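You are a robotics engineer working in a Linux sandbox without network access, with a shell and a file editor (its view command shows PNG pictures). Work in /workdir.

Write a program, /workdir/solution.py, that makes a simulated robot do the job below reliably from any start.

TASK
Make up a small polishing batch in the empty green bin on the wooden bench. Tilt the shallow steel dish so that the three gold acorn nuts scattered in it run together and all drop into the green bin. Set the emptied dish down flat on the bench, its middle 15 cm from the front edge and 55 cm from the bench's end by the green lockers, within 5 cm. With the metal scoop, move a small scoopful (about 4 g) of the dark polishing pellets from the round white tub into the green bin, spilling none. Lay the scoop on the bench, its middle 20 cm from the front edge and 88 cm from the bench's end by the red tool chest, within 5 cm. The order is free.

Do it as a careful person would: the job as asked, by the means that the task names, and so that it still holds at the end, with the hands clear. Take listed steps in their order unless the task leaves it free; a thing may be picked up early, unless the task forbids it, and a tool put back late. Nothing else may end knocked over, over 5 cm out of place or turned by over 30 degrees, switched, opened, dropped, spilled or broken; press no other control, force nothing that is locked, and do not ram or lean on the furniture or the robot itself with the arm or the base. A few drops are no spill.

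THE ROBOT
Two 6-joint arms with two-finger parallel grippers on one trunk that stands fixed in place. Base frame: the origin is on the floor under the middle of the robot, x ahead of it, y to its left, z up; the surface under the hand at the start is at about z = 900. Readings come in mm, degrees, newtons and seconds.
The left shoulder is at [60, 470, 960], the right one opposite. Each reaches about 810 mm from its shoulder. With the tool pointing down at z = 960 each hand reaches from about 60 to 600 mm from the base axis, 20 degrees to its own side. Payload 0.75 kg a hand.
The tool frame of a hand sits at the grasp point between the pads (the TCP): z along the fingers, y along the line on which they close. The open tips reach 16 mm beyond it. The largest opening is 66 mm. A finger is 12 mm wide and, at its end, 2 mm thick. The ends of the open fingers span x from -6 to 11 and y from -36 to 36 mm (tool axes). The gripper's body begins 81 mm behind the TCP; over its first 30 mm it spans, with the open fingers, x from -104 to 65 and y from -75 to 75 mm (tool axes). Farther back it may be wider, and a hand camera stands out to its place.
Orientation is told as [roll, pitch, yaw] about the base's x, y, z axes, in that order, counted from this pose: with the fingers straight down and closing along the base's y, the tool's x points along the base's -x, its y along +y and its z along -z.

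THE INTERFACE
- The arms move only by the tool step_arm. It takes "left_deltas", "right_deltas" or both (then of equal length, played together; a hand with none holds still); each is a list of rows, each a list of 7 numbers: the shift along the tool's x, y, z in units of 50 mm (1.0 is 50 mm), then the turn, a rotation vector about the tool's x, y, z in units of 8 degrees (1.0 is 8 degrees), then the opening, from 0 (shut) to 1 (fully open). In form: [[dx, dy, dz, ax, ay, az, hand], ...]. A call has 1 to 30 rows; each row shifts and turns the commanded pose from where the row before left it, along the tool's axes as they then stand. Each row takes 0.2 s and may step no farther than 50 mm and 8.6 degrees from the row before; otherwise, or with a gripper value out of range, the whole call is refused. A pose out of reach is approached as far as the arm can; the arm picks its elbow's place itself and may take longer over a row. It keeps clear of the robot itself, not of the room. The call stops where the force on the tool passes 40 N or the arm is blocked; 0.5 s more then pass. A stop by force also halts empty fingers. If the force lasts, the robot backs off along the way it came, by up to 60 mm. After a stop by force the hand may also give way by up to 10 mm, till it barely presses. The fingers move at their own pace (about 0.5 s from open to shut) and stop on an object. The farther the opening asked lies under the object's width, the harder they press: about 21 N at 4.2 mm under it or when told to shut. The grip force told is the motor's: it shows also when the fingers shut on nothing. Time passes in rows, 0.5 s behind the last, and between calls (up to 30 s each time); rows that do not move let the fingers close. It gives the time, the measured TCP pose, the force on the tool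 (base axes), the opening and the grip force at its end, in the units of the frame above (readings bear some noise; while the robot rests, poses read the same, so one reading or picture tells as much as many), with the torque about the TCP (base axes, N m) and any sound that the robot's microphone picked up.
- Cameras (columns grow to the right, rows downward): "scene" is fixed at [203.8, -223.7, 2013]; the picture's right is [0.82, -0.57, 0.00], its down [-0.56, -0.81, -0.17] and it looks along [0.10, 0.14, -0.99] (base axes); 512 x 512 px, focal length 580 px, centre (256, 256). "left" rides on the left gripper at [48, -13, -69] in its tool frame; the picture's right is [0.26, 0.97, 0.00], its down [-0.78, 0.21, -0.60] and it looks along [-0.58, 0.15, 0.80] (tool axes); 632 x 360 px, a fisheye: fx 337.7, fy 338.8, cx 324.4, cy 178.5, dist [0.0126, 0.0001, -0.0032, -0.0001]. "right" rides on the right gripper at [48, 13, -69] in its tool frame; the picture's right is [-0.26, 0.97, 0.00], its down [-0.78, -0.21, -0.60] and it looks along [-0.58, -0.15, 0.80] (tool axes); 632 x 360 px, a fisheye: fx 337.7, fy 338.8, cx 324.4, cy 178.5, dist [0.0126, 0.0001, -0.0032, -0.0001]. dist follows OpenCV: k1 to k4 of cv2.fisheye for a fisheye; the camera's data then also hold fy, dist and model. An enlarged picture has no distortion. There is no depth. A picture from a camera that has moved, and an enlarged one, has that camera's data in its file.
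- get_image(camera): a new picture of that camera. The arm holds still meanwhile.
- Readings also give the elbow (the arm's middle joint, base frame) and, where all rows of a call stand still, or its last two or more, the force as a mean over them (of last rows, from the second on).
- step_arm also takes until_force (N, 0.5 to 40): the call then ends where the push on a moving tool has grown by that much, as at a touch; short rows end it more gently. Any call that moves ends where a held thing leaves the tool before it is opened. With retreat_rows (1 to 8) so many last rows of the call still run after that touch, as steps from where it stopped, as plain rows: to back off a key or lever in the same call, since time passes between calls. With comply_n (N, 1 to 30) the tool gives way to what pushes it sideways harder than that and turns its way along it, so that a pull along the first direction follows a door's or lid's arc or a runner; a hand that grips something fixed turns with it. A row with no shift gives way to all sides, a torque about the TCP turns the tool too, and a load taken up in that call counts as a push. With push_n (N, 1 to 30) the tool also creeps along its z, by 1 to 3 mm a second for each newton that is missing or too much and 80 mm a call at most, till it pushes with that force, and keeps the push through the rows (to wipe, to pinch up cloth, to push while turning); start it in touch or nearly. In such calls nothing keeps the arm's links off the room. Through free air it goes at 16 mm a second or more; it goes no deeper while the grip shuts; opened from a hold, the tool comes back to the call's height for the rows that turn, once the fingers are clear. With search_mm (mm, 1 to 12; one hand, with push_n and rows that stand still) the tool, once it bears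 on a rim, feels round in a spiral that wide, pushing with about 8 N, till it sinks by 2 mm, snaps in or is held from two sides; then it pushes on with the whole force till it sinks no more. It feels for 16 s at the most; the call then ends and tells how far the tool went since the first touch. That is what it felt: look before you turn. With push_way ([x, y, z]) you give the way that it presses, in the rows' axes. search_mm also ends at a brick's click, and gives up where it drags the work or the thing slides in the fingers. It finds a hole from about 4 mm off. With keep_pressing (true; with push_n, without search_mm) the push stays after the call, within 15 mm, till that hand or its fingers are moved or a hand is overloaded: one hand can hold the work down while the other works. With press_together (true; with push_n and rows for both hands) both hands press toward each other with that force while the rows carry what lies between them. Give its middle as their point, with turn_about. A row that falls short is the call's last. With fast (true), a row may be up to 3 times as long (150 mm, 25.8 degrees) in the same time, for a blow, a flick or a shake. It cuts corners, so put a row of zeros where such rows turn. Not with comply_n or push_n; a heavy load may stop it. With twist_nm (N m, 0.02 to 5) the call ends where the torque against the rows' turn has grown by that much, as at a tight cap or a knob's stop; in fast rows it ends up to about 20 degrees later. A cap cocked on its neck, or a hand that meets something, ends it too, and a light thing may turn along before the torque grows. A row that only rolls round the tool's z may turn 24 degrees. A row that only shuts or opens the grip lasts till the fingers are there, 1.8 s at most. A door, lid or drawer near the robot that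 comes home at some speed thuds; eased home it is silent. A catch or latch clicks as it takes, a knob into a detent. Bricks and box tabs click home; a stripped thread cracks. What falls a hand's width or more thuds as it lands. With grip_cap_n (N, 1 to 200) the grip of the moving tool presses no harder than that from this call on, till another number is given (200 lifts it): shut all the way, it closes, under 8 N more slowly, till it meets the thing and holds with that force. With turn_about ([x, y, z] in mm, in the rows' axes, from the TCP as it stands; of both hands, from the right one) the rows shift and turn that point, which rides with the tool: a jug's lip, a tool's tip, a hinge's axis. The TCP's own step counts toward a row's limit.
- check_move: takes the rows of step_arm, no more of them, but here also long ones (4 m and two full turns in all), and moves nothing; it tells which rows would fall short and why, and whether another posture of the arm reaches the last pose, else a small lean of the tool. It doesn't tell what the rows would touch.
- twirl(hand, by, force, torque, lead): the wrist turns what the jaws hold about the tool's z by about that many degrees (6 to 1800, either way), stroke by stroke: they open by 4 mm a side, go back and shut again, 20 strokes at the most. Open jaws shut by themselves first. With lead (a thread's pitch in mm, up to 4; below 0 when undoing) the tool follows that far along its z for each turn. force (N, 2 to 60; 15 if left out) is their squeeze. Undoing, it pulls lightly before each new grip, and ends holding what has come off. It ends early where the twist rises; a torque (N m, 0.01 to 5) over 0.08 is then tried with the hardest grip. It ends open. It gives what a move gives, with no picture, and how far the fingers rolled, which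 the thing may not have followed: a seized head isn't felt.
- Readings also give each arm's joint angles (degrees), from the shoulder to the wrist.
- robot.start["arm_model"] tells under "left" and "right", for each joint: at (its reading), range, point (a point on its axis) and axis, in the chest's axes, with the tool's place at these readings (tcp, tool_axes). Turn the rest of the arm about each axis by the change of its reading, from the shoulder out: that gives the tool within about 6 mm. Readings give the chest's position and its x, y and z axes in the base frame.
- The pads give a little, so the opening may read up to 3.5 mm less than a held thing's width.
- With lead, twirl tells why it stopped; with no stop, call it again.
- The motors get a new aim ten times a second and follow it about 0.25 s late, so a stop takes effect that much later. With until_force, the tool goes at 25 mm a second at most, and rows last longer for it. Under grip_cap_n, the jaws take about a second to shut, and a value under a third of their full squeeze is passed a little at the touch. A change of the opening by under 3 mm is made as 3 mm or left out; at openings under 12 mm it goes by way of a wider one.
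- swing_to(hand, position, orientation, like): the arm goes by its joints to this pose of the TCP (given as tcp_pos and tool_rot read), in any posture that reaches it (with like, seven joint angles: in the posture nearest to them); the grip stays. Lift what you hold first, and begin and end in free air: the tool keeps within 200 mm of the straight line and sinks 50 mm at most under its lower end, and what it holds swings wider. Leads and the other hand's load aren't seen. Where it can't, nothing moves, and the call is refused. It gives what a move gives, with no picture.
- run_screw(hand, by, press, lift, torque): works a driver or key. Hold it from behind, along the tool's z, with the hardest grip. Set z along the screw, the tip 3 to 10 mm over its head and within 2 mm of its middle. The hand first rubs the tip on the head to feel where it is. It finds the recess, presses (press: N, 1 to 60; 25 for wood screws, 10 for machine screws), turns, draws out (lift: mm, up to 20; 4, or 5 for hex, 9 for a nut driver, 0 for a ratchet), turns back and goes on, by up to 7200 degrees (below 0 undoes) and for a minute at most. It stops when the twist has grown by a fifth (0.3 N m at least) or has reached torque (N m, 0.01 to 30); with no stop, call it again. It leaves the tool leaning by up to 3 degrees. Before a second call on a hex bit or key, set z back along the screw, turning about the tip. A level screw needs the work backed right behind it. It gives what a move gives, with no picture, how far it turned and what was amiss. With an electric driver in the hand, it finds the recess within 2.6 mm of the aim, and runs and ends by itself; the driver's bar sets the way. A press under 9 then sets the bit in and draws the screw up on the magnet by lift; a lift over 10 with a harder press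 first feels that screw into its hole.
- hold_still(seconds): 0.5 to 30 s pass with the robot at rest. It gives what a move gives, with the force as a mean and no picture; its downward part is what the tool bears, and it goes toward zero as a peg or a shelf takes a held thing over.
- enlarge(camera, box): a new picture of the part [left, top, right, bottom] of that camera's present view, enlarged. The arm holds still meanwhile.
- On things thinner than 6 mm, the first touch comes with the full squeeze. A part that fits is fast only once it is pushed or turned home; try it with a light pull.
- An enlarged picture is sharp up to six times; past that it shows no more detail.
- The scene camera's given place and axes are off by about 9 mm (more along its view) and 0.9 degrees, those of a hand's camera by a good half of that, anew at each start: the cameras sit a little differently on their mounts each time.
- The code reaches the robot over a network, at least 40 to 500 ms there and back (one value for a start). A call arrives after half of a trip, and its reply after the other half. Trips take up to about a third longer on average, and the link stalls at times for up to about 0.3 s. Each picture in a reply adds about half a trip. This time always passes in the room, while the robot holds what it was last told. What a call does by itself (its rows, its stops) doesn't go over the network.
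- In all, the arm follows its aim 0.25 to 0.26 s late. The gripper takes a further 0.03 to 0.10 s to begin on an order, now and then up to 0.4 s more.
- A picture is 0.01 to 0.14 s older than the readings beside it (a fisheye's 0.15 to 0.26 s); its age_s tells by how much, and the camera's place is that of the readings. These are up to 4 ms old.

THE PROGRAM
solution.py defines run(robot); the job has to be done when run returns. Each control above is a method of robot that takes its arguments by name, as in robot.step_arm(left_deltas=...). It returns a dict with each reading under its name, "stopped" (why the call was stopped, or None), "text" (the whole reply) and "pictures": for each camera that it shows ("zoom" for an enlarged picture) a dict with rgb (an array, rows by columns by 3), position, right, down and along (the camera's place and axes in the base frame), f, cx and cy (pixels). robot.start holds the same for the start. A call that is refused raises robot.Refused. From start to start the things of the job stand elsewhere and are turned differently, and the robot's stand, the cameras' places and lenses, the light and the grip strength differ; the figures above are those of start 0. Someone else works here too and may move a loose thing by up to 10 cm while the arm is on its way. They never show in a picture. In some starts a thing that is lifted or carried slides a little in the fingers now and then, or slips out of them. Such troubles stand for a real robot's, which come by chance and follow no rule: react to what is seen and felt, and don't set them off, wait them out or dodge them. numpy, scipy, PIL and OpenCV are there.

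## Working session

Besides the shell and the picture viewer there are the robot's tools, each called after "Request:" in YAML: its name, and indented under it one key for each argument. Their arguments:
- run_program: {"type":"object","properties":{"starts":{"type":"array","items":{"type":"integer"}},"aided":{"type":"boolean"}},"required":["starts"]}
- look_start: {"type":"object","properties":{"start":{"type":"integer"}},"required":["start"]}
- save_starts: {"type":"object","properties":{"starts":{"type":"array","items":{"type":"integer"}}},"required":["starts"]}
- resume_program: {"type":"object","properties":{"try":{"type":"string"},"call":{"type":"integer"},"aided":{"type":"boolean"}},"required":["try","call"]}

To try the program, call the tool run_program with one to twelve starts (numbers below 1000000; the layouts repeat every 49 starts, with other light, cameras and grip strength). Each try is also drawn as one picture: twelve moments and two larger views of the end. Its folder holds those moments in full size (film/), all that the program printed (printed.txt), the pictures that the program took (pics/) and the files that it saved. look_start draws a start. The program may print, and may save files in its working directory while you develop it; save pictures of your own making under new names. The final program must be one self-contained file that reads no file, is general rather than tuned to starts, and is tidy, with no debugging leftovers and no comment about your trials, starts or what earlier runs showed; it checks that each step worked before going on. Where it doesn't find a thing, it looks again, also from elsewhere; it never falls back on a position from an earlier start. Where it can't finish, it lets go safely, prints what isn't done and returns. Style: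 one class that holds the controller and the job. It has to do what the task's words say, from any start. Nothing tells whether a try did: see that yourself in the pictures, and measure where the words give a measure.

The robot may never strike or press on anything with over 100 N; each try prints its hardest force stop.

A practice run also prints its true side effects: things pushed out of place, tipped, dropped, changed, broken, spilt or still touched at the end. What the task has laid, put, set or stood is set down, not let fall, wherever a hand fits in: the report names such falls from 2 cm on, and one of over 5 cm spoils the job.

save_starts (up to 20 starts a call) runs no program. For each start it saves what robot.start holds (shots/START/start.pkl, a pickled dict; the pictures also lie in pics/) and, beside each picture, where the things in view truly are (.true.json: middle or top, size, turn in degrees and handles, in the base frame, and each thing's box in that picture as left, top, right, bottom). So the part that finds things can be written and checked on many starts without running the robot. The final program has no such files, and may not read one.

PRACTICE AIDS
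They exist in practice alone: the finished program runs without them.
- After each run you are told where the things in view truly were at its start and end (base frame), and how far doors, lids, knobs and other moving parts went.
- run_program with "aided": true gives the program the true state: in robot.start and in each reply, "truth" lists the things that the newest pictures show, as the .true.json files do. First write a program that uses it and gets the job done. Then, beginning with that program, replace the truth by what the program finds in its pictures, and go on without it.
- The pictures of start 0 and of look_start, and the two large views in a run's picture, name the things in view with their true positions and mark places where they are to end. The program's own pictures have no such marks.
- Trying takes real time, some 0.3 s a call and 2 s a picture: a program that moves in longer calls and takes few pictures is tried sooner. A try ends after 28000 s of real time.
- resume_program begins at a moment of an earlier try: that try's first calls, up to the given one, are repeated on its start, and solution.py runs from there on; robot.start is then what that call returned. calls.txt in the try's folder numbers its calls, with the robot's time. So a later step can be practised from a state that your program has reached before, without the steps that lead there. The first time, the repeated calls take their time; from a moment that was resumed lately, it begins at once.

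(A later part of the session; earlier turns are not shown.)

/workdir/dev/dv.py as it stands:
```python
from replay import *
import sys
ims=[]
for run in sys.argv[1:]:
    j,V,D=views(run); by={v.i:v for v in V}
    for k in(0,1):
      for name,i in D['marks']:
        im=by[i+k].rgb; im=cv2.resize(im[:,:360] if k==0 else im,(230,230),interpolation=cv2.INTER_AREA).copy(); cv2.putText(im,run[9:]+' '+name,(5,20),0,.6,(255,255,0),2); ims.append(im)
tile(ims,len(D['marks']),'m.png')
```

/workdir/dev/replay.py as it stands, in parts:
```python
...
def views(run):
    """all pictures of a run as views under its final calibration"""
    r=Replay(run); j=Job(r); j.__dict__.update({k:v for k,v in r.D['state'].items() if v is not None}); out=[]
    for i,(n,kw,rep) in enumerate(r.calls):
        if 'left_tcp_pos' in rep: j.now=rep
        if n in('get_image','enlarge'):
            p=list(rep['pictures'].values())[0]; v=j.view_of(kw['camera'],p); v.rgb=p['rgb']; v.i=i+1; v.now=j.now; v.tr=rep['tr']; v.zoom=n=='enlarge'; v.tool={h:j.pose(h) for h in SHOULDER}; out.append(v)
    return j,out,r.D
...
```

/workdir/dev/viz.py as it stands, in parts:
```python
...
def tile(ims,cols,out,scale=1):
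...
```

Request:
run_program:
  starts: [32,39]
  aided: true

```text
start 32: the program ran to its end; ended at 134 s after 92 calls; force stops 0; side effects: spilled 9 ml or g; spilled 9 ml, and the words allow no drop; media scoop is still touched; something was spilt; picture: runs/021_start32/film.png
truly, at the start (base frame, mm): parts dish middle [370.0, 200.0, 912.0], turned 0.0 degrees; finished bin middle [370.0, 30.0, 930.0], turned 90.0 degrees; tarnished acorn nut middle [340.0, 220.0, 919.0], turned 0.0 degrees; tarnished acorn nut middle [370.0, 175.0, 919.0], turned 0.0 degrees; tarnished acorn nut middle [400.0, 220.0, 919.0], turned 0.0 degrees; flour scoop middle [390.0, -374.0, 921.0], turned 5.0 degrees; tub of tumbling media middle [390.0, -144.0, 940.0], turned 92.0 degrees; idle screw middle [549.0, -350.0, 970.0], turned to 0.0 degrees (shut 0.0, open 180.0); carburettor top middle [600.0, -350.0, 1025.0], turned -90.0 degrees; new spark plug middle [590.0, 460.0, 944.0], turned 0.0 degrees; used spark plug middle [590.0, 420.0, 944.0], turned 0.0 degrees; horn fuse middle [600.0, -514.0, 937.0], turned -90.0 degrees; sooty spark plug middle [590.0, 380.0, 944.0], turned 0.0 degrees; choke knob middle [628.0, -388.0, 998.0], slid to -0.0 (shut 0.0, open 15.0); lamp fuse middle [600.0, -560.0, 937.0], turned -90.0 degrees; spark plug rack middle [590.0, 400.0, 912.0], turned -90.0 degrees
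truly, at the end (base frame, mm): parts dish middle [370.0, 200.0, 912.0], turned 0.0 degrees; finished bin middle [370.0, 30.0, 930.0], turned 90.0 degrees; tarnished acorn nut middle [340.0, 220.0, 919.0], turned 0.0 degrees; tarnished acorn nut middle [370.0, 175.0, 919.0], turned 0.0 degrees; tarnished acorn nut middle [400.0, 220.0, 919.0], turned 0.0 degrees; main bench top top [630.0, -200.0, 900.0], turned -90.0 degrees; flour scoop middle [440.0, -136.0, 1062.0], turned 8.0 degrees; tub of tumbling media middle [390.0, -144.0, 940.0], turned 92.0 degrees; fitted spark plug middle [600.0, -65.0, 1001.0], turned -90.0 degrees; cylinder head middle [588.0, -100.0, 947.0], turned -90.0 degrees; idle screw middle [549.0, -350.0, 970.0], turned to 0.0 degrees (shut 0.0, open 180.0); carburettor top middle [600.0, -350.0, 1025.0], turned -90.0 degrees; carburettor middle [606.0, -350.0, 957.0], turned -90.0 degrees; voltage dial middle [752.0, -115.0, 960.0], turned to 0.0 degrees (shut 0.0, open 180.0); flat lamp battery middle [590.0, 130.0, 911.0], turned -90.0 degrees; choke knob middle [628.0, -388.0, 998.0], slid to -0.0 (shut 0.0, open 15.0)
truly, parts that move: idle screw turns from 0 (shut) to 180 (open) degrees: 0 at the start, 0 to 0 on the way, 0 at the end; choke knob slides from 0 (shut) to 15 (open) mm: -0 at the start, -0 to -0 on the way, -0 at the end; remote button slides from 0 (shut) to 5 (open) mm: -0 at the start, -0 to -0 on the way, -0 at the end; bearing drawer slides from 0 (shut) to 304 (open) mm: 0 at the start, 0 to 0 on the way, 0 at the end; voltage dial turns from 0 (shut) to 180 (open) degrees: 0 at the start, 0 to 0 on the way, 0 at the end; supply switch turns from 0 (shut) to 50 (open) degrees: -0 at the start, -0 to -0 on the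 way, -0 at the end; fuse drawer slides from 0 (shut) to 304 (open) mm: 0 at the start, 0 to 0 on the way, 0 at the end
w 1.9 [-3. 36.] held [-22.8 -19.6  30.2] [  4.5   3.2 -91. ] [80.  0.]
lift [-64.3   0.6  23.1] [ 1.2  1.2 19.9]; dig 41 -170 calls 53
over [-65.9   2.4  23.5] [-1.1  1.9 20.7]; [-31   0  11] 78 tub 0 [28  2  5] 78 tub 0 [23 -2 71] 39 tub 0  [-66.    2.3  24.1] [-0.4  2.8 20.6]; 
[-22   0  16] 79 tub 0 [11  1  8] 78 tub 0 [21 -1 76] 40 tub 0  [-66.1   2.3  22.9] [-1.   2.4 20.9];

start 39: the program ran to its end; ended at 132 s after 96 calls; force stops 0; side effects: spilled 11 ml or g; spilled 11 ml, and the words allow no drop; media scoop is still touched; something was spilt; picture: runs/021_start39/film.png
truly, at the start (base frame, mm): parts dish middle [420.0, 250.0, 912.0], turned 0.0 degrees; finished bin middle [420.0, 80.0, 930.0], turned 90.0 degrees; tarnished acorn nut middle [390.0, 270.0, 919.0], turned 0.0 degrees; tarnished acorn nut middle [420.0, 225.0, 919.0], turned 0.0 degrees; tarnished acorn nut middle [450.0, 270.0, 919.0], turned 0.0 degrees; main bench top top [680.0, -150.0, 900.0], turned -90.0 degrees; flour scoop middle [437.0, -280.0, 921.0], turned -154.0 degrees; tub of tumbling media middle [420.0, -90.0, 940.0], turned 0.0 degrees; idle screw middle [599.0, -300.0, 970.0], turned to 0.0 degrees (shut 0.0, open 180.0); used spark plug middle [640.0, 470.0, 944.0], turned 0.0 degrees; new spark plug middle [640.0, 510.0, 944.0], turned 0.0 degrees; sooty spark plug middle [640.0, 430.0, 944.0], turned 0.0 degrees; horn fuse middle [650.0, -464.0, 937.0], turned -90.0 degrees; lamp fuse middle [650.0, -510.0, 937.0], turned -90.0 degrees; carburettor top middle [650.0, -300.0, 1025.0], turned -90.0 degrees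; fan fuse middle [650.0, -556.0, 937.0], turned -90.0 degrees
truly, at the end (base frame, mm): parts dish middle [420.0, 250.0, 912.0], turned 0.0 degrees; finished bin middle [420.0, 80.0, 930.0], turned 90.0 degrees; tarnished acorn nut middle [390.0, 270.0, 919.0], turned 0.0 degrees; tarnished acorn nut middle [420.0, 225.0, 919.0], turned 0.0 degrees; tarnished acorn nut middle [450.0, 270.0, 919.0], turned 0.0 degrees; main bench top top [680.0, -150.0, 900.0], turned -90.0 degrees; flour scoop middle [458.0, -68.0, 1056.0], turned 29.0 degrees; tub of tumbling media middle [411.0, -93.0, 940.0], turned 2.0 degrees; fitted spark plug middle [650.0, -15.0, 1001.0], turned -90.0 degrees; cylinder head middle [638.0, -50.0, 947.0], turned -90.0 degrees; idle screw middle [599.0, -300.0, 970.0], turned to 0.0 degrees (shut 0.0, open 180.0); carburettor top middle [650.0, -300.0, 1025.0], turned -90.0 degrees; flat lamp battery middle [640.0, 180.0, 911.0], turned -90.0 degrees; fuse drawer middle [440.0, 94.0, 767.0], slid to 0.0 (shut 0.0, open 304.0); carburettor middle [656.0, -300.0, 957.0], turned -90.0 degrees; voltage dial middle [802.0, -65.0, 960.0], turned to 0.0 degrees (shut 0.0, open 180.0)
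truly, parts that move: idle screw turns from 0 (shut) to 180 (open) degrees: 0 at the start, 0 to 0 on the way, 0 at the end; bearing drawer slides from 0 (shut) to 304 (open) mm: 0 at the start, 0 to 0 on the way, 0 at the end; choke knob slides from 0 (shut) to 15 (open) mm: -0 at the start, -0 to -0 on the way, -0 at the end; fuse drawer slides from 0 (shut) to 304 (open) mm: 0 at the start, 0 to 0 on the way, 0 at the end; voltage dial turns from 0 (shut) to 180 (open) degrees: 0 at the start, 0 to 0 on the way, 0 at the end; supply switch turns from 0 (shut) to 50 (open) degrees: -0 at the start, -0 to -0 on the way, -0 at the end
w 1.8 [ 6. 15.] held [-22.7 -21.3  25. ] [  5.8   4.7 -90.5] [63.  0.]
lift [-67.9  -1.5  19.2] [-2.9  0.7 16.3]; dig 18 -150 calls 55
over [-64.   -2.4  17.8] [ 1.9 -1.  15.1]; [-31  -1  11] 79 tub 0 [28  2  7] 78 tub 9 [24 -3 68] 38 tub 9  [-64.6  -1.5  17.4] [ 1.2  1.  14.6]; 
[-21  -1  16] 79 tub 0 [9 1 9] 78 tub 0 [20  0 76] 40 tub 0  [-63.9  -0.5  18.1] [ 1.1  1.3 14.9];
```

```bash
cd /workdir/dev; python3 dv.py 021_start32 021_start39
```

```text
(no output)
```

View /workdir/dev/m.png

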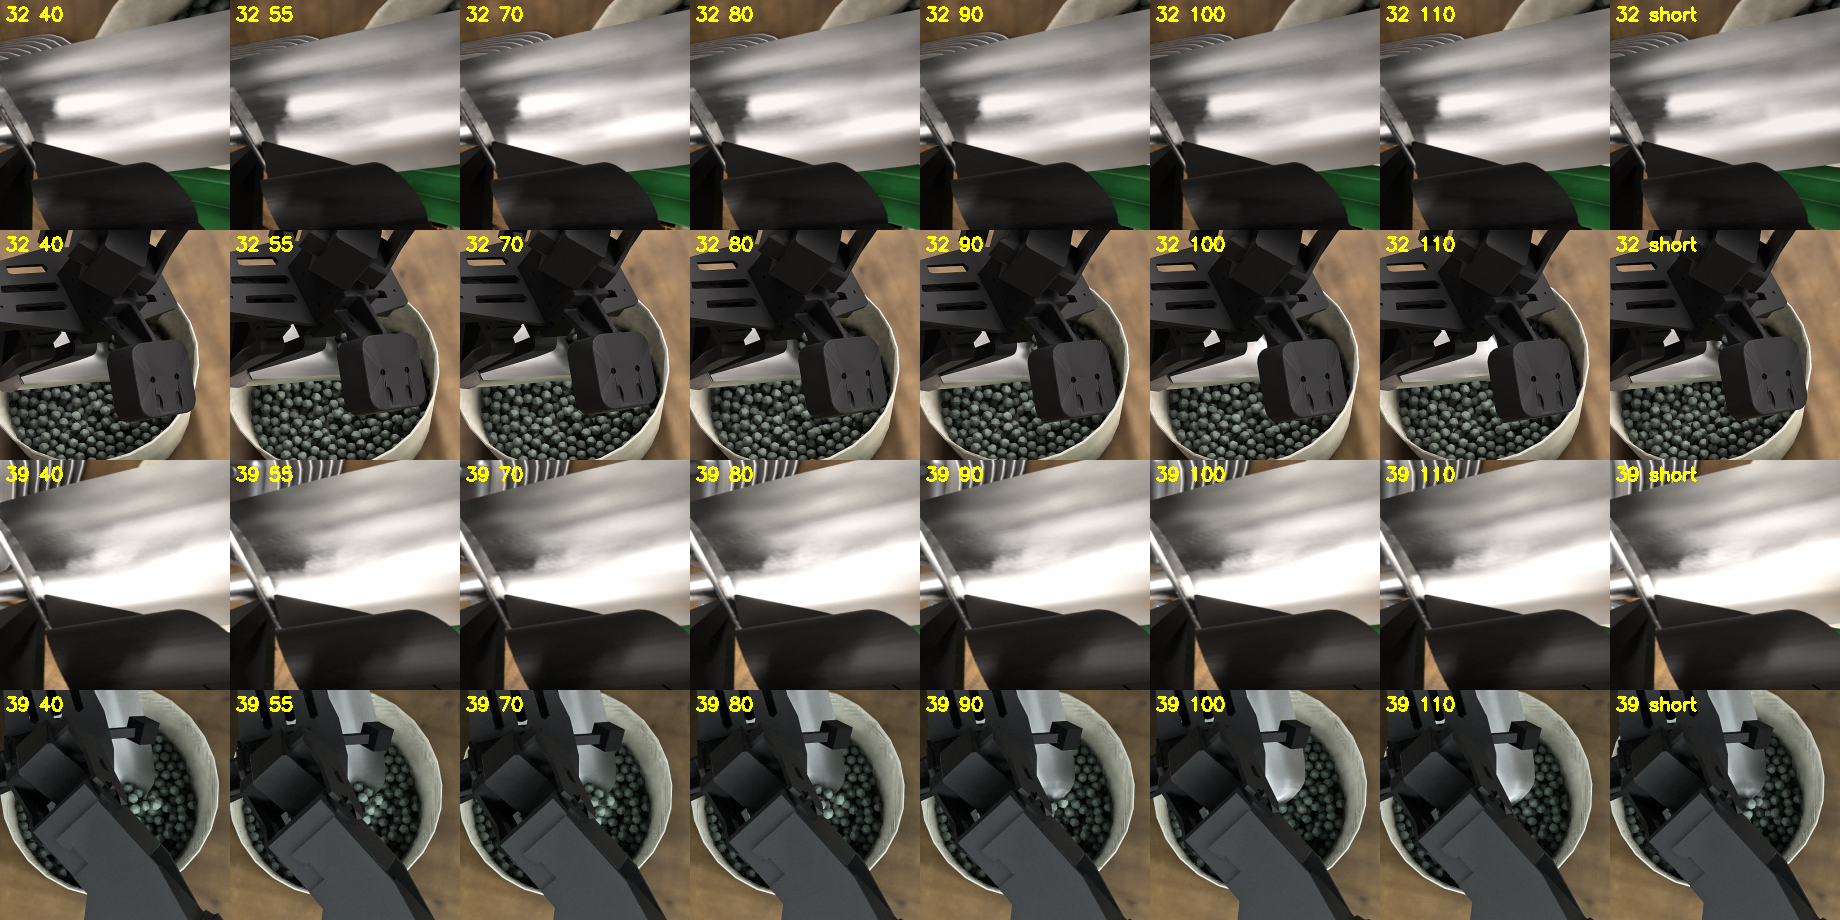

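```bash
cd /workdir/dev; cat > dv.py <<'EOF'
from replay import *
import sys
ims=[]
for run in sys.argv[1:]:
    j,V,D=views(run); by={v.i:v for v in V}
    for name,i in D['marks']:
        im=by[i].rgb; im=(im[:,-330:] if j.held['scoop'][1][1,0]>0 else im[:,:330]).copy(); cv2.putText(im,run[9:]+' '+name,(5,20),0,.6,(255,255,0),2); ims.append(im)
    print(by[i].rgb.shape,by[i].focal,by[i].centre,j.held['scoop'][1].round(), [c[1] for c in D['calls'][i-1:i]])
tile(ims,8,'m.png',.7)
EOF
python3 dv.py 021_start32 021_start39; ls ../runs/021_start32/film
```

```text
(632, 632, 3) [382. 382.] [ 65.5 459.5] [[ 0.  1.  0.]
 [ 1. -0.  0.]
 [ 0.  0. -1.]] [{'camera': 'right', 'box': [272, 0, 632, 204]}]
(632, 632, 3) [372.9 372.9] [ 79.1 450.7] [[ 0.  1.  0.]
 [ 1. -0.  0.]
 [ 0.  0. -1.]] [{'camera': 'right', 'box': [260, 0, 632, 211]}]
00_0s.png
01_14s.png
02_33s.png
03_39s.png
04_45s.png
05_46s.png
06_55s.png
07_75s.png
08_87s.png
09_100s.png
10_124s.png
11_134s.png
```

View /workdir/dev/m.png

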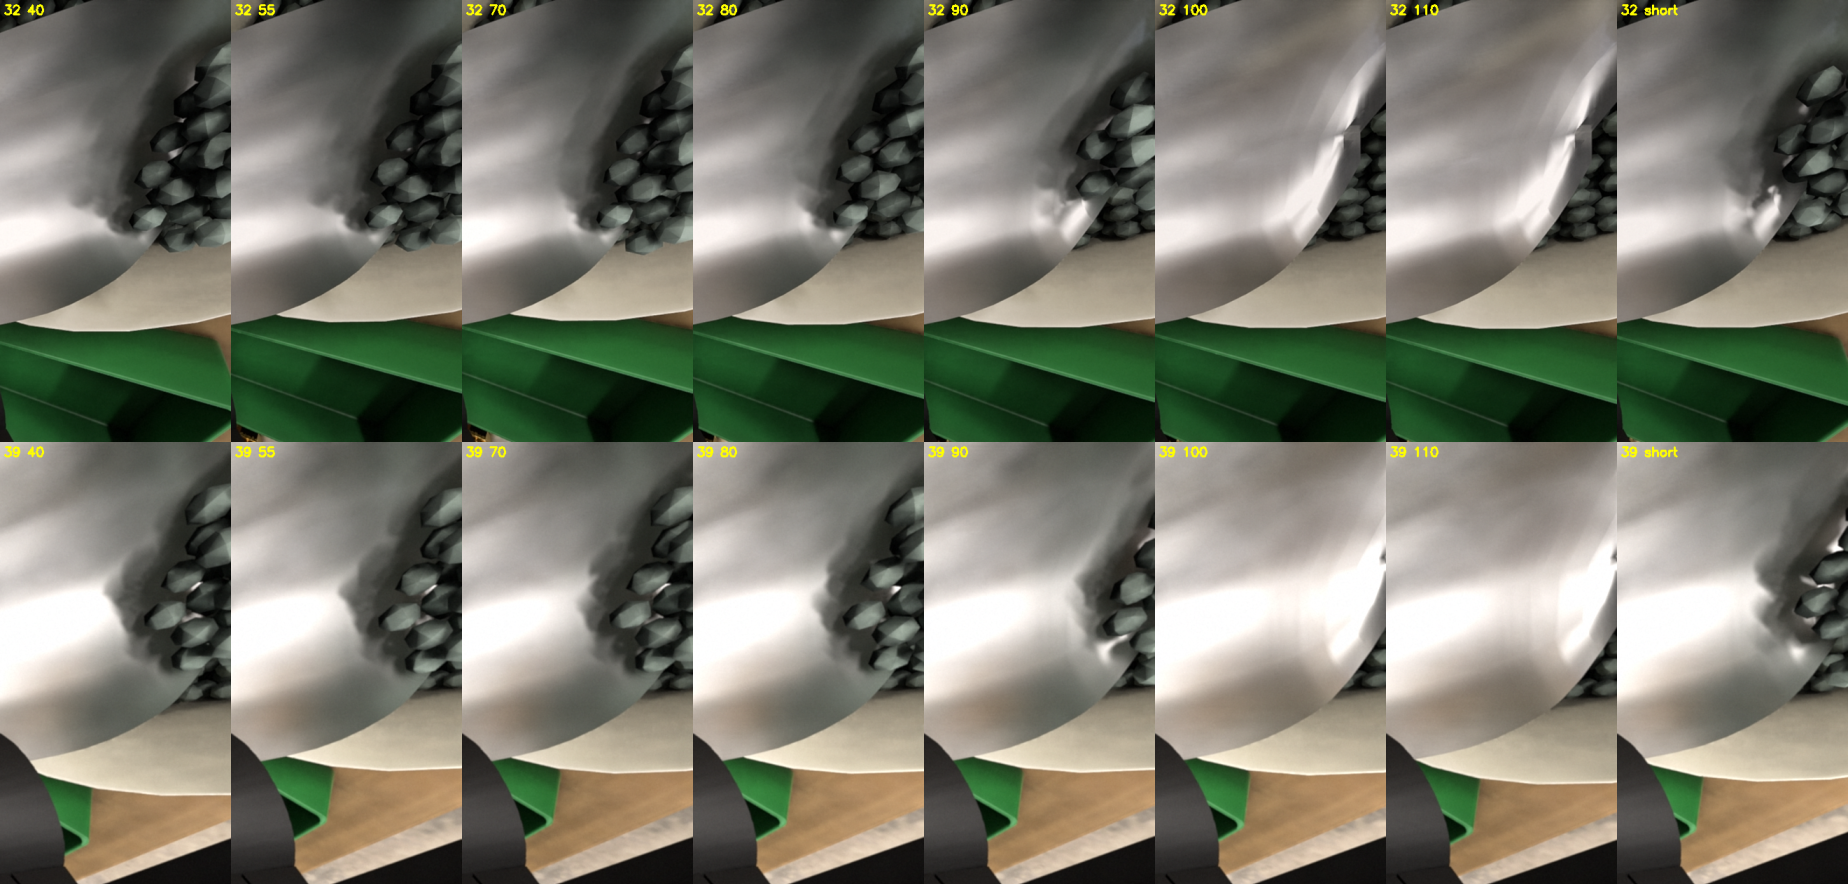

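View /workdir/runs/021_start39/film.png

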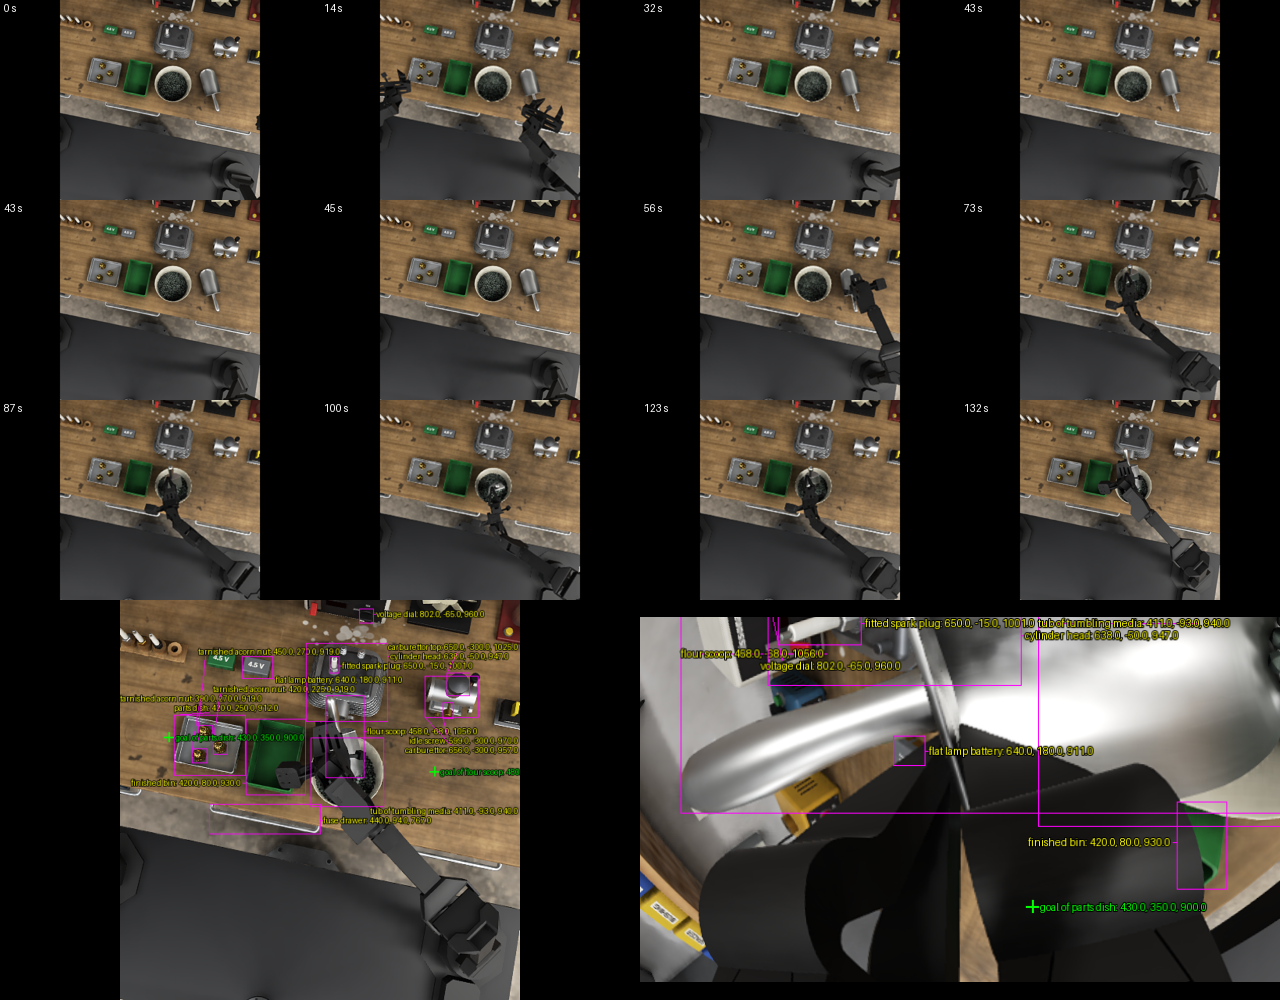

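```bash
cd /workdir; ls; ls src dev; cat src/build.sh; wc -l src/*.py; cat src/a_geom.py src/a_shapes.py
```

```text
__pycache__
dev
pics
runs
shots
solution.py
src
start0
dev:
base.py
cal.pkl
cams.pkl
dig.py
dv.py
e1.py
e2.py
e3.py
e4.py
e5.py
e6.py
e7.py
e8.py
e9.py
f1.py
f2.py
hands.png
lag.py
lay.py
lib.py
m.png
m2.png
m3.png
mont.py
mot.py
p1.py
p2.py
p3.py
pnp.py
r1.py
r10.py
r11.py
r12.py
r13.py
r14.py
r15.py
r16.py
r17.py
r18.py
r2.py
r3.py
r4.py
r5.py
r6.py
r7.py
r8.py
r9.py
replay.py
s1.py
s2.py
s3.py
s4.py
sheet0.png
sheet1.png
sheet2.png
sheet3.png
sheet4.png
tab.py
tab2.py
tab3.py
vis.py
viz.py

src:
a_geom.py
a_shapes.py
b_vision.py
build.sh
c_core.py
c_pick.py
harness.py
x1.py
x2.py
x3.py
x4.py
x5.py
#!/bin/bash
cd /workdir/src; cat a_geom.py a_shapes.py b_vision.py c_*.py > ../dev/lib.py
cat ../dev/lib.py harness.py "$@" > ../solution.py; python3 -m py_compile ../solution.py
  120 src/a_geom.py
   46 src/a_shapes.py
  222 src/b_vision.py
  287 src/c_core.py
   87 src/c_pick.py
   24 src/harness.py
    9 src/x1.py
   14 src/x2.py
   10 src/x3.py
   32 src/x4.py
   27 src/x5.py
  878 total
"""Make up a polishing batch: a scoopful of pellets and three nuts go into the green bin.

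The cameras and the arms' joints are first calibrated against the grain of the bench top. Things are
then found by fitting their outlines to the pictures, and are looked at again before each contact.
Lengths are in mm and angles in degrees; a pose is a pair (position, rotation matrix) in the base frame.
"""
from itertools import product
from types import SimpleNamespace

import cv2
import numpy as np
from scipy.optimize import least_squares, minimize
from scipy.spatial.transform import Rotation

BENCH, CLUTTER_TOP = 900.0, 1040.0
UP = np.array([0.0, 0.0, 1.0])
DOWN = np.diag([-1.0, 1.0, -1.0])  # the tool pointing straight down

# The arms. Joint values are (yaw, shoulder, elbow, roll, pitch, twist); postures are the right arm's.
SHOULDER = {"left": np.array([60.0, 470.0, 960.0]), "right": np.array([60.0, -470.0, 960.0])}
MIRROR = {"left": np.array([-1, 1, 1, -1, 1, -1]), "right": np.ones(6)}
UPPER_ARM, FOREARM, HAND, CRANK = 305.9, 300.0, 200.0, 11.3
JOINT_LOW = np.array([-170, -100, 10, -170, 12, -170])
JOINT_HIGH = np.array([170, 68, 165, 170, 124, 170])
FRICTION_LOW = np.array([-0.25, -1.2, -0.6, -0.3, -0.5, -0.25])  # how far each joint trails its aim
FRICTION_HIGH = np.array([0.25, 0.35, 0.6, 0.3, 0.5, 0.25])
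PARKED = np.array([-55, -30, 85, 0, 110, 0])
CALIBRATION_POSTURES = np.array([[-15, -10, 100, 35, 95, -35], [55, -15, 105, -50, 90, -115],
                                 [45, -10, 90, -45, 95, 10], [50, -5, 92, -20, 95, 110],
                                 [-35, -40, 120, 40, 80, 115], [-20, 22, 60, 55, 115, 95]])
END_POSTURE = {"left": np.array([-10, -3, 64, -16, 113, 65]), "right": np.array([-42, 10, 48, -18, 98, 32])}
GRIPPER = np.array([[x, y, z] for x in (-104, -50, 0, 65) for y in (-28, 28) for z in (-81, -125)]
                   + [[x, y, z] for x in (-30, 35) for y in (-55, 55) for z in (-81, -111)]
                   + [[x, y, z] for x in (-40, 40) for y in (-40, 40) for z in (-160, -230)], float)

# A flat map of the bench's front part.
CELL = 2.0
MAP = np.stack(np.meshgrid(np.arange(150, 850, CELL), np.arange(-800, 800, CELL), [BENCH], indexing="ij"),
               -1)[:, :, 0]


def spin(vector):
    return Rotation.from_rotvec(np.radians(vector)).as_matrix()


def spin_of(rotation):
    return np.degrees(Rotation.from_matrix(rotation).as_rotvec())


def rx(angle):
    c, s = np.cos(np.radians(angle)), np.sin(np.radians(angle))
    return np.array([[1, 0, 0], [0, c, -s], [0, s, c]])


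def ry(angle):
    c, s = np.cos(np.radians(angle)), np.sin(np.radians(angle))
    return np.array([[c, 0, s], [0, 1, 0], [-s, 0, c]])


def rz(angle):
    c, s = np.cos(np.radians(angle)), np.sin(np.radians(angle))
    return np.array([[c, -s, 0], [s, c, 0], [0, 0, 1]])


def bearing(vector):
    return np.degrees(np.arctan2(vector[1], vector[0]))


def place(pose, points):
    return pose[0] + np.asarray(points, float) @ pose[1].T


def chain(first, second):
    return place(first, second[0]), first[1] @ second[1]


def inverse(pose):
    return -pose[1].T @ pose[0], pose[1].T


def shifted(pose, shift):
    return pose[0] + shift, pose[1]


def tool_pose(hand, q):
    upper, fore = rz(q[0]) @ ry(q[1] + CRANK), rz(q[0]) @ ry(q[1] + q[2])
    tool = fore @ rz(q[3]) @ ry(q[4]) @ rz(q[5])
    return SHOULDER[hand] + UPPER_ARM * upper[:, 2] + FOREARM * fore[:, 2] + HAND * tool[:, 2], tool


def joints_for(hand, pose):
    """The joint values that bring the tool to a pose, or as near as the arm is long."""
    wrist = pose[0] - HAND * pose[1][:, 2] - SHOULDER[hand]
    span = np.clip(np.linalg.norm(wrist), 20, UPPER_ARM + FOREARM - 0.01)
    lean = np.arctan2(np.hypot(*wrist[:2]), wrist[2])
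    upper = np.degrees(lean - np.arccos((UPPER_ARM ** 2 + span ** 2 - FOREARM ** 2) / (2 * UPPER_ARM * span)))
    fore = np.degrees(lean + np.arccos((FOREARM ** 2 + span ** 2 - UPPER_ARM ** 2) / (2 * FOREARM * span)))
    m = (rz(bearing(wrist)) @ ry(fore)).T @ pose[1]
    return np.array([bearing(wrist), upper - CRANK, fore - upper + CRANK, bearing(m[:, 2]),
                     np.degrees(np.arccos(np.clip(m[2, 2], -1, 1))), bearing([-m[2, 0], m[2, 1]])])


def between(poses, step=30.0, swing=6.0):
    """The poses after the first, filled in so that no step is longer or turns farther than given."""
    path = []
    for (p0, r0), (p1, r1) in zip(poses, poses[1:]):
        turn = spin_of(r0.T @ r1)
        count = int(np.ceil(max(np.linalg.norm(p1 - p0) / step, np.linalg.norm(turn) / swing, 1)))
        path += [(p0 + (p1 - p0) * k / count, r0 @ spin(turn * k / count)) for k in range(1, count + 1)]
    return path


def ease(hand, poses):
    """How far the joints stay from their limits along a way; below zero it cannot be followed."""
    q = np.array([joints_for(hand, pose) for pose in poses[:1] + between(poses, 40, 12)])
    if len(q) > 1 and np.abs(np.diff(q, axis=0)).max() > 90:
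        return -90.0
    return min((q - JOINT_LOW).min(), (JOINT_HIGH - q).min())


def box(length, width, height):
    along = np.linspace(-0.5, 0.5, 7)
    ring = [(a, b) for a in along for b in along if 0.5 in (abs(a), abs(b))]
    return np.array([[a * length, b * width, z] for a, b in ring for z in (0, height)])


def cone(foot, rim, height):
    return np.array([rz(a) @ [r, 0, z] for a in range(0, 360, 10) for r, z in ((foot, 0), (rim, height))])


def trough(*sections):
    """Points on arcs across the x axis, each given as (x, half the width, height of its ends)."""
    across = np.linspace(-1, 1, 13)
    return np.array([[x, width * np.sin(1.3 * a) / np.sin(1.3), 2 + (height - 2) * (1 - np.cos(1.3 * a)) / 0.73]
                     for x, width, height in sections for a in across])


def rod(height, *sections):
    return np.array([[x, 0, height] + rx(a) @ [0, 0, r] for x, r in sections for a in range(0, 360, 30)])


# The things as convex parts; each has its origin on the bench under its middle, the scoop its nose at +x.
BOWL = trough((-23, 36, 33), (53, 37.5, 33), (70, 37, 28), (85, 35, 22), (97, 29, 16), (105, 20, 10), (109.5, 7, 4))
HANDLE = rod(25, (-109.5, 3), (-105, 7.5), (-95, 9.3), (-75, 8.7), (-45, 6.7), (-23, 6))
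SHAPES = {"tub": [cone(74, 84, 80)], "bin": [box(160, 110, 60)], "dish": [box(120, 150, 25)], "scoop": [BOWL, HANDLE]}
# Steel walls mirror the bench, so only what lies within their rim is sure to look like steel.
FACES = {**SHAPES, "dish": [box(120, 150, 25)[1::2]],
         "scoop": [np.vstack([BOWL[::13], BOWL[12::13], BOWL[-13:]]), HANDLE]}
SYMMETRY = {"tub": 1, "bin": 180, "dish": 180, "scoop": 360}


NOSE, SCOOP_AXIS = np.array([109.0, 0.0, 0.0]), np.array([0.0, 0.0, 37.0])
SCOOP_OPENING = 0.35


def scoop_grasp(side, lean, turn):
    """The tool pinching the bowl's flat back wall beside the handle, where the scoop cannot droop."""
    return np.array([-22.0, side * (18 + 0.2 * lean), 33 - 0.15 * lean]), rx(-side * lean) @ rz(turn) @ DOWN


def scoop_at(nose, heading, pitch, roll=0):
    """The scoop's pose with its nose at a place; a positive pitch has the nose down."""
    rotation = rz(heading) @ ry(pitch) @ rx(roll)
    return nose - rotation @ NOSE, rotation
```

```bash
cd /workdir; cat src/b_vision.py
```

```text
def lens(view, angle):
    return angle * (1 + np.polyval([*view.dist[::-1], 0], angle * angle))


def project(view, points, pose=None):
    position, rotation = pose or view.pose
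    d = (np.asarray(points, float) - position) @ rotation
    off_axis = np.hypot(d[..., 0], d[..., 1]) + 1e-9
    if view.dist is None:
        scale = 1 / np.maximum(d[..., 2], 1e-3)
    else:
        scale = lens(view, np.arctan2(off_axis, d[..., 2])) / off_axis
    return np.clip(view.centre + view.focal * d[..., :2] * scale[..., None], -3000, 3000)


def rays(view, pixels):
    """Directions in the camera's own axes."""
    m = (np.asarray(pixels, float) - view.centre) / view.focal
    radius = np.linalg.norm(m, axis=-1, keepdims=True) + 1e-9
    angle = np.arctan(radius)
    if view.dist is not None:
        for _ in range(6):
            angle = angle + radius - lens(view, angle)
    return np.concatenate([m / radius * np.sin(angle), np.cos(angle)], -1)


def landing(pose, directions, height=BENCH):
    d = directions @ pose[1].T
    return pose[0] + d * (height - pose[0][2]) / np.minimum(d[..., 2:], -1e-3)


def sample(view, image, points, pose=None):
    pixels = project(view, points, pose).astype(np.float32).reshape(-1, np.shape(points)[-2], 2)
    return cv2.remap(image.astype(np.float32), pixels, None, cv2.INTER_LINEAR).reshape(np.shape(points)[:-1])


def nudged(pose, change):
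    return pose[0] + change[:3], spin(change[3:]) @ pose[1]


def blur(image, sigma):
    return cv2.GaussianBlur(image.astype(np.float32), (0, 0), sigma)


def tones(rgb):
    """Warmth, greenness and lightness of each pixel, on a logarithmic scale."""
    red, green, blue = np.log(blur(rgb, 0.8) + 6).transpose(2, 0, 1)
    return np.dstack([red - blue, green - (red + blue) / 2, (red + green + blue) / 3])


def wood_tone(tone):
    """The commonest brown among the pixels."""
    brown = tone[(np.abs(tone - [0.8, 0.05, 4.7]) < [0.45, 0.12, 0.9]).all(-1)]
    if len(brown) < 500:
        raise RuntimeError("a camera does not see the bench")
    middle = np.median(brown, 0)
    return np.median(brown[(np.abs(brown - middle) < [0.15, 0.07, 0.6]).all(-1)], 0)


def is_wood(view):
    warm, green, light = view.tone.transpose(2, 0, 1)
    return (np.abs(warm) < 0.2) & (np.abs(green) < 0.07) & (light > -0.9) & (light < 0.5)


def grain(view, pose):
    """The wood's pattern as the view shows it on the map, and where it shows it."""
    wood = cv2.morphologyEx(is_wood(view).astype(np.uint8), cv2.MORPH_CLOSE, np.ones((3, 3)))
    wood = cv2.erode(wood, np.ones((7, 7)), borderValue=0)
    d = MAP - pose[0]
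    reach = np.linalg.norm(d, axis=2)
    sharp = (reach ** 2 < -3.5 * d[..., 2] * view.focal[0]) & (d @ pose[1][:, 2] > 0.3 * reach)
    seen = ((sample(view, wood, MAP, pose) > 0.99) & sharp).astype(np.float32)
    light = sample(view, view.tone[..., 2], MAP, pose) * seen
    fine, coarse = (blur(light, sigma) / (blur(seen, sigma) + 1e-4) for sigma in (1.2, 6))
    return np.tanh((fine - coarse) / 0.06) * seen, seen


def match_grain(view, pose, reference, reach, half=22):
    """Pairs of rays of the view and the points of the reference map that show the same grain."""
    def correlate(area, patch):
        return cv2.matchTemplate(area, patch, cv2.TM_CCORR)

    pattern, seen = grain(view, pose)
    n = int(reach / CELL)
    known_pattern, known = (np.pad(image, n) for image in reference)
    here, there = [], []
    for i in range(0, len(MAP) - 2 * half, half):
        for j in range(0, MAP.shape[1] - 2 * half, half):
            box = np.s_[i:i + 2 * half, j:j + 2 * half]
            wide = np.s_[i:i + 2 * (half + n), j:j + 2 * (half + n)]
            patch, mask = pattern[box], seen[box]
            if mask.mean() < 0.5:
                continue
            power = correlate(known_pattern[wide] ** 2, mask) * correlate(known[wide], patch ** 2)
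            shared = np.minimum(1, correlate(known[wide], mask) / (0.4 * mask.size))
            score = correlate(known_pattern[wide], patch) / np.sqrt(np.maximum(power, 1e-3)) * shared
            k, l = np.unravel_index(score.argmax(), score.shape)
            if score[k, l] > 0.5 and 0 < min(k, l) and max(k, l) < 2 * n:
                peak = [0.5 * (a - c) / (a - 2 * b + c - 1e-9)
                        for a, b, c in (score[k - 1:k + 2, l], score[k, l - 1:l + 2])]
                here.append(MAP[box][mask > 0].mean(0))
                there.append(here[-1] + CELL * np.array([k - n + peak[0], l - n + peak[1], 0]))
    return (np.reshape(here, (-1, 3)) - pose[0]) @ pose[1], np.reshape(there, (-1, 3))


def register(view, reference):
    """Those matches of a hand's view with the map that agree on one place of its camera."""
    def misses(change):
        return (landing(nudged(view.pose, change), directions) - points)[:, :2]

    change, leeway = np.zeros(6), np.array([20, 20, 20, 4, 4, 4])
    for reach, scatter in ((80, 6), (20, 2), (8, 1)):
        directions, points = match_grain(view, nudged(view.pose, change), reference, reach)
        if len(points) < 8:
            return directions[:0], points[:0]
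        for scale in (4 * scatter, scatter):
            change = least_squares(lambda x: np.append(misses(x), x / leeway), change, loss="cauchy",
                                   f_scale=scale, x_scale=leeway).x
    good = np.linalg.norm(misses(change), axis=1) < 2.5
    good &= good.mean() > 0.6 and good.sum() >= 8
    return directions[good], points[good]


def ground_at(x, y):
    return np.stack(np.meshgrid(x, y, [BENCH], indexing="ij"), -1)[:, :, 0]


def fill(shape, outlines):
    mask = np.zeros(shape[:2], np.uint8)
    for outline in outlines:
        cv2.fillConvexPoly(mask, cv2.convexHull(np.round(outline * 16).astype(np.int32)), 1, cv2.LINE_8, 4)
    return mask


def silhouette(view, name, pose):
    return fill(view.tone.shape, [project(view, place(pose, part)) for part in SHAPES[name]])


def contour(view, parts, pose, spacing=4.0):
    """Pixels along the outline of some convex parts in a view, with their outward normals one mm long."""
    hulls = [cv2.convexHull(project(view, place(pose, part)).astype(np.float32))[:, 0] for part in parts]
    pixels_per_mm = view.focal[0] / np.linalg.norm(pose[0] - view.pose[0])
    points, normals = [], []
    for hull in hulls:
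        sides = np.roll(hull, -1, 0) - hull
        lengths = np.linalg.norm(sides, axis=1) + 1e-9
        ends = np.cumsum(lengths)
        along = np.linspace(0, ends[-1], 1 + int(ends[-1] / (spacing * pixels_per_mm)), endpoint=False)
        k = np.searchsorted(ends, along, side="right")
        points.append(hull[k] + sides[k] * (1 - (ends[k] - along) / lengths[k])[:, None])
        normals.append(sides[k, ::-1] * [1, -1] / lengths[k, None] * pixels_per_mm)
    points, normals = np.concatenate(points), np.concatenate(normals)
    outer = np.ones(len(points), bool)
    for hull in hulls if len(hulls) > 1 else []:
        sides, offsets = np.roll(hull, -1, 0) - hull, (points + normals)[:, None] - hull
        outer &= (sides[:, 0] * offsets[..., 1] - sides[:, 1] * offsets[..., 0] < 0).any(1)
    return points[outer], normals[outer]


def flanks(view, evidence, name, pose, depths):
    """The evidence just inside the outline of a thing's face, and just outside that of its body."""
    sides = []
    for parts, sign in ((FACES[name], -1), (SHAPES[name], 1)):
        points, normals = contour(view, parts, pose)
        pixels = points[:, None] + sign * normals[:, None] * np.array(depths)[:, None]
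        sides.append(cv2.remap(evidence, pixels.astype(np.float32), None, cv2.INTER_LINEAR).mean(1))
    return sides


def fit_outline(name, sights, pose_of, steps, leeway=None):
    """Vary a thing's pose till its outline parts it best from its ground in all (view, evidence) pairs.

    Gives the pose and the shares of the outline that the pictures confirm and that they deny.
    """
    def cost(x, depths):
        sides = [flanks(*sight, name, pose_of(x), depths) for sight in sights]
        doubt = 0 if leeway is None else 0.02 * np.sum((x / leeway) ** 2)
        return sum(outside.mean() - inside.mean() for inside, outside in sides) + doubt

    x = np.zeros(len(steps))
    for depths, size in (([2, 5, 9, 14], 1.0), ([0.7, 1.5, 3, 5], 0.4), ([0.5, 1, 2], 0.15)):
        simplex = x + np.vstack([0 * x, np.diag(steps)]) * size
        x = minimize(cost, x, args=(depths,), method="Nelder-Mead",
                     options=dict(initial_simplex=simplex, xatol=0.3 * size, fatol=0.01)).x
    return (pose_of(x), *agreement(name, sights, pose_of(x)))


def agreement(name, sights, pose):
    sides = [flanks(*sight, name, pose, [4, 6]) for sight in sights]
    confirmed = [min(np.mean(inside > 0.3), np.mean(outside < -0.3)) for inside, outside in sides]
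    denied = [np.mean(inside < -0.3) for inside, _ in sides]
    return max(confirmed), max(denied)


def candidates(name, sights, count=3):
    """The likeliest poses of a thing anywhere on the map."""
    height = max(part[:, 2].max() for part in SHAPES[name]) / 2
    ground = (MAP + height * UP)[::2, ::2]
    evidence = np.clip(sum(sample(view, image, ground) for view, image in sights), -1, 3)
    headings = np.arange(0, SYMMETRY[name], 8)
    scores = []
    for heading in headings:
        body = fill((71, 71), [(part @ rz(heading).T)[:, 1::-1] / (2 * CELL) + 35 for part in SHAPES[name]])
        rim = cv2.dilate(body, np.ones((9, 9))) - body
        scores.append(cv2.filter2D(evidence, -1, body / body.sum() - rim / rim.sum(),
                                   borderType=cv2.BORDER_CONSTANT))
    best, turned = np.max(scores, 0), np.argmax(scores, 0)
    poses = []
    for _ in range(count):
        cell = np.unravel_index(best.argmax(), best.shape)
        poses.append((ground[cell] - height * UP, rz(headings[turned[cell]])))
        best[np.linalg.norm(ground - ground[cell], axis=2) < 50] = -9
    return poses


def edge_along(found, seen, coordinates, width):
    """Where along the first axis the share of found among the seen cells rises, or None without a clear rise."""
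    found, seen = (np.convolve(cells.sum(1), np.ones(width), "valid") for cells in (found * seen, seen))
    share = np.where(seen > 10 * width, found / np.maximum(seen, 1), np.nan)
    rise = np.nan_to_num(share[width:] - share[:-width])
    k = rise.argmax()
    return coordinates[k + width - 1:k + width + 1].mean() if rise[k] > 0.4 else None
```

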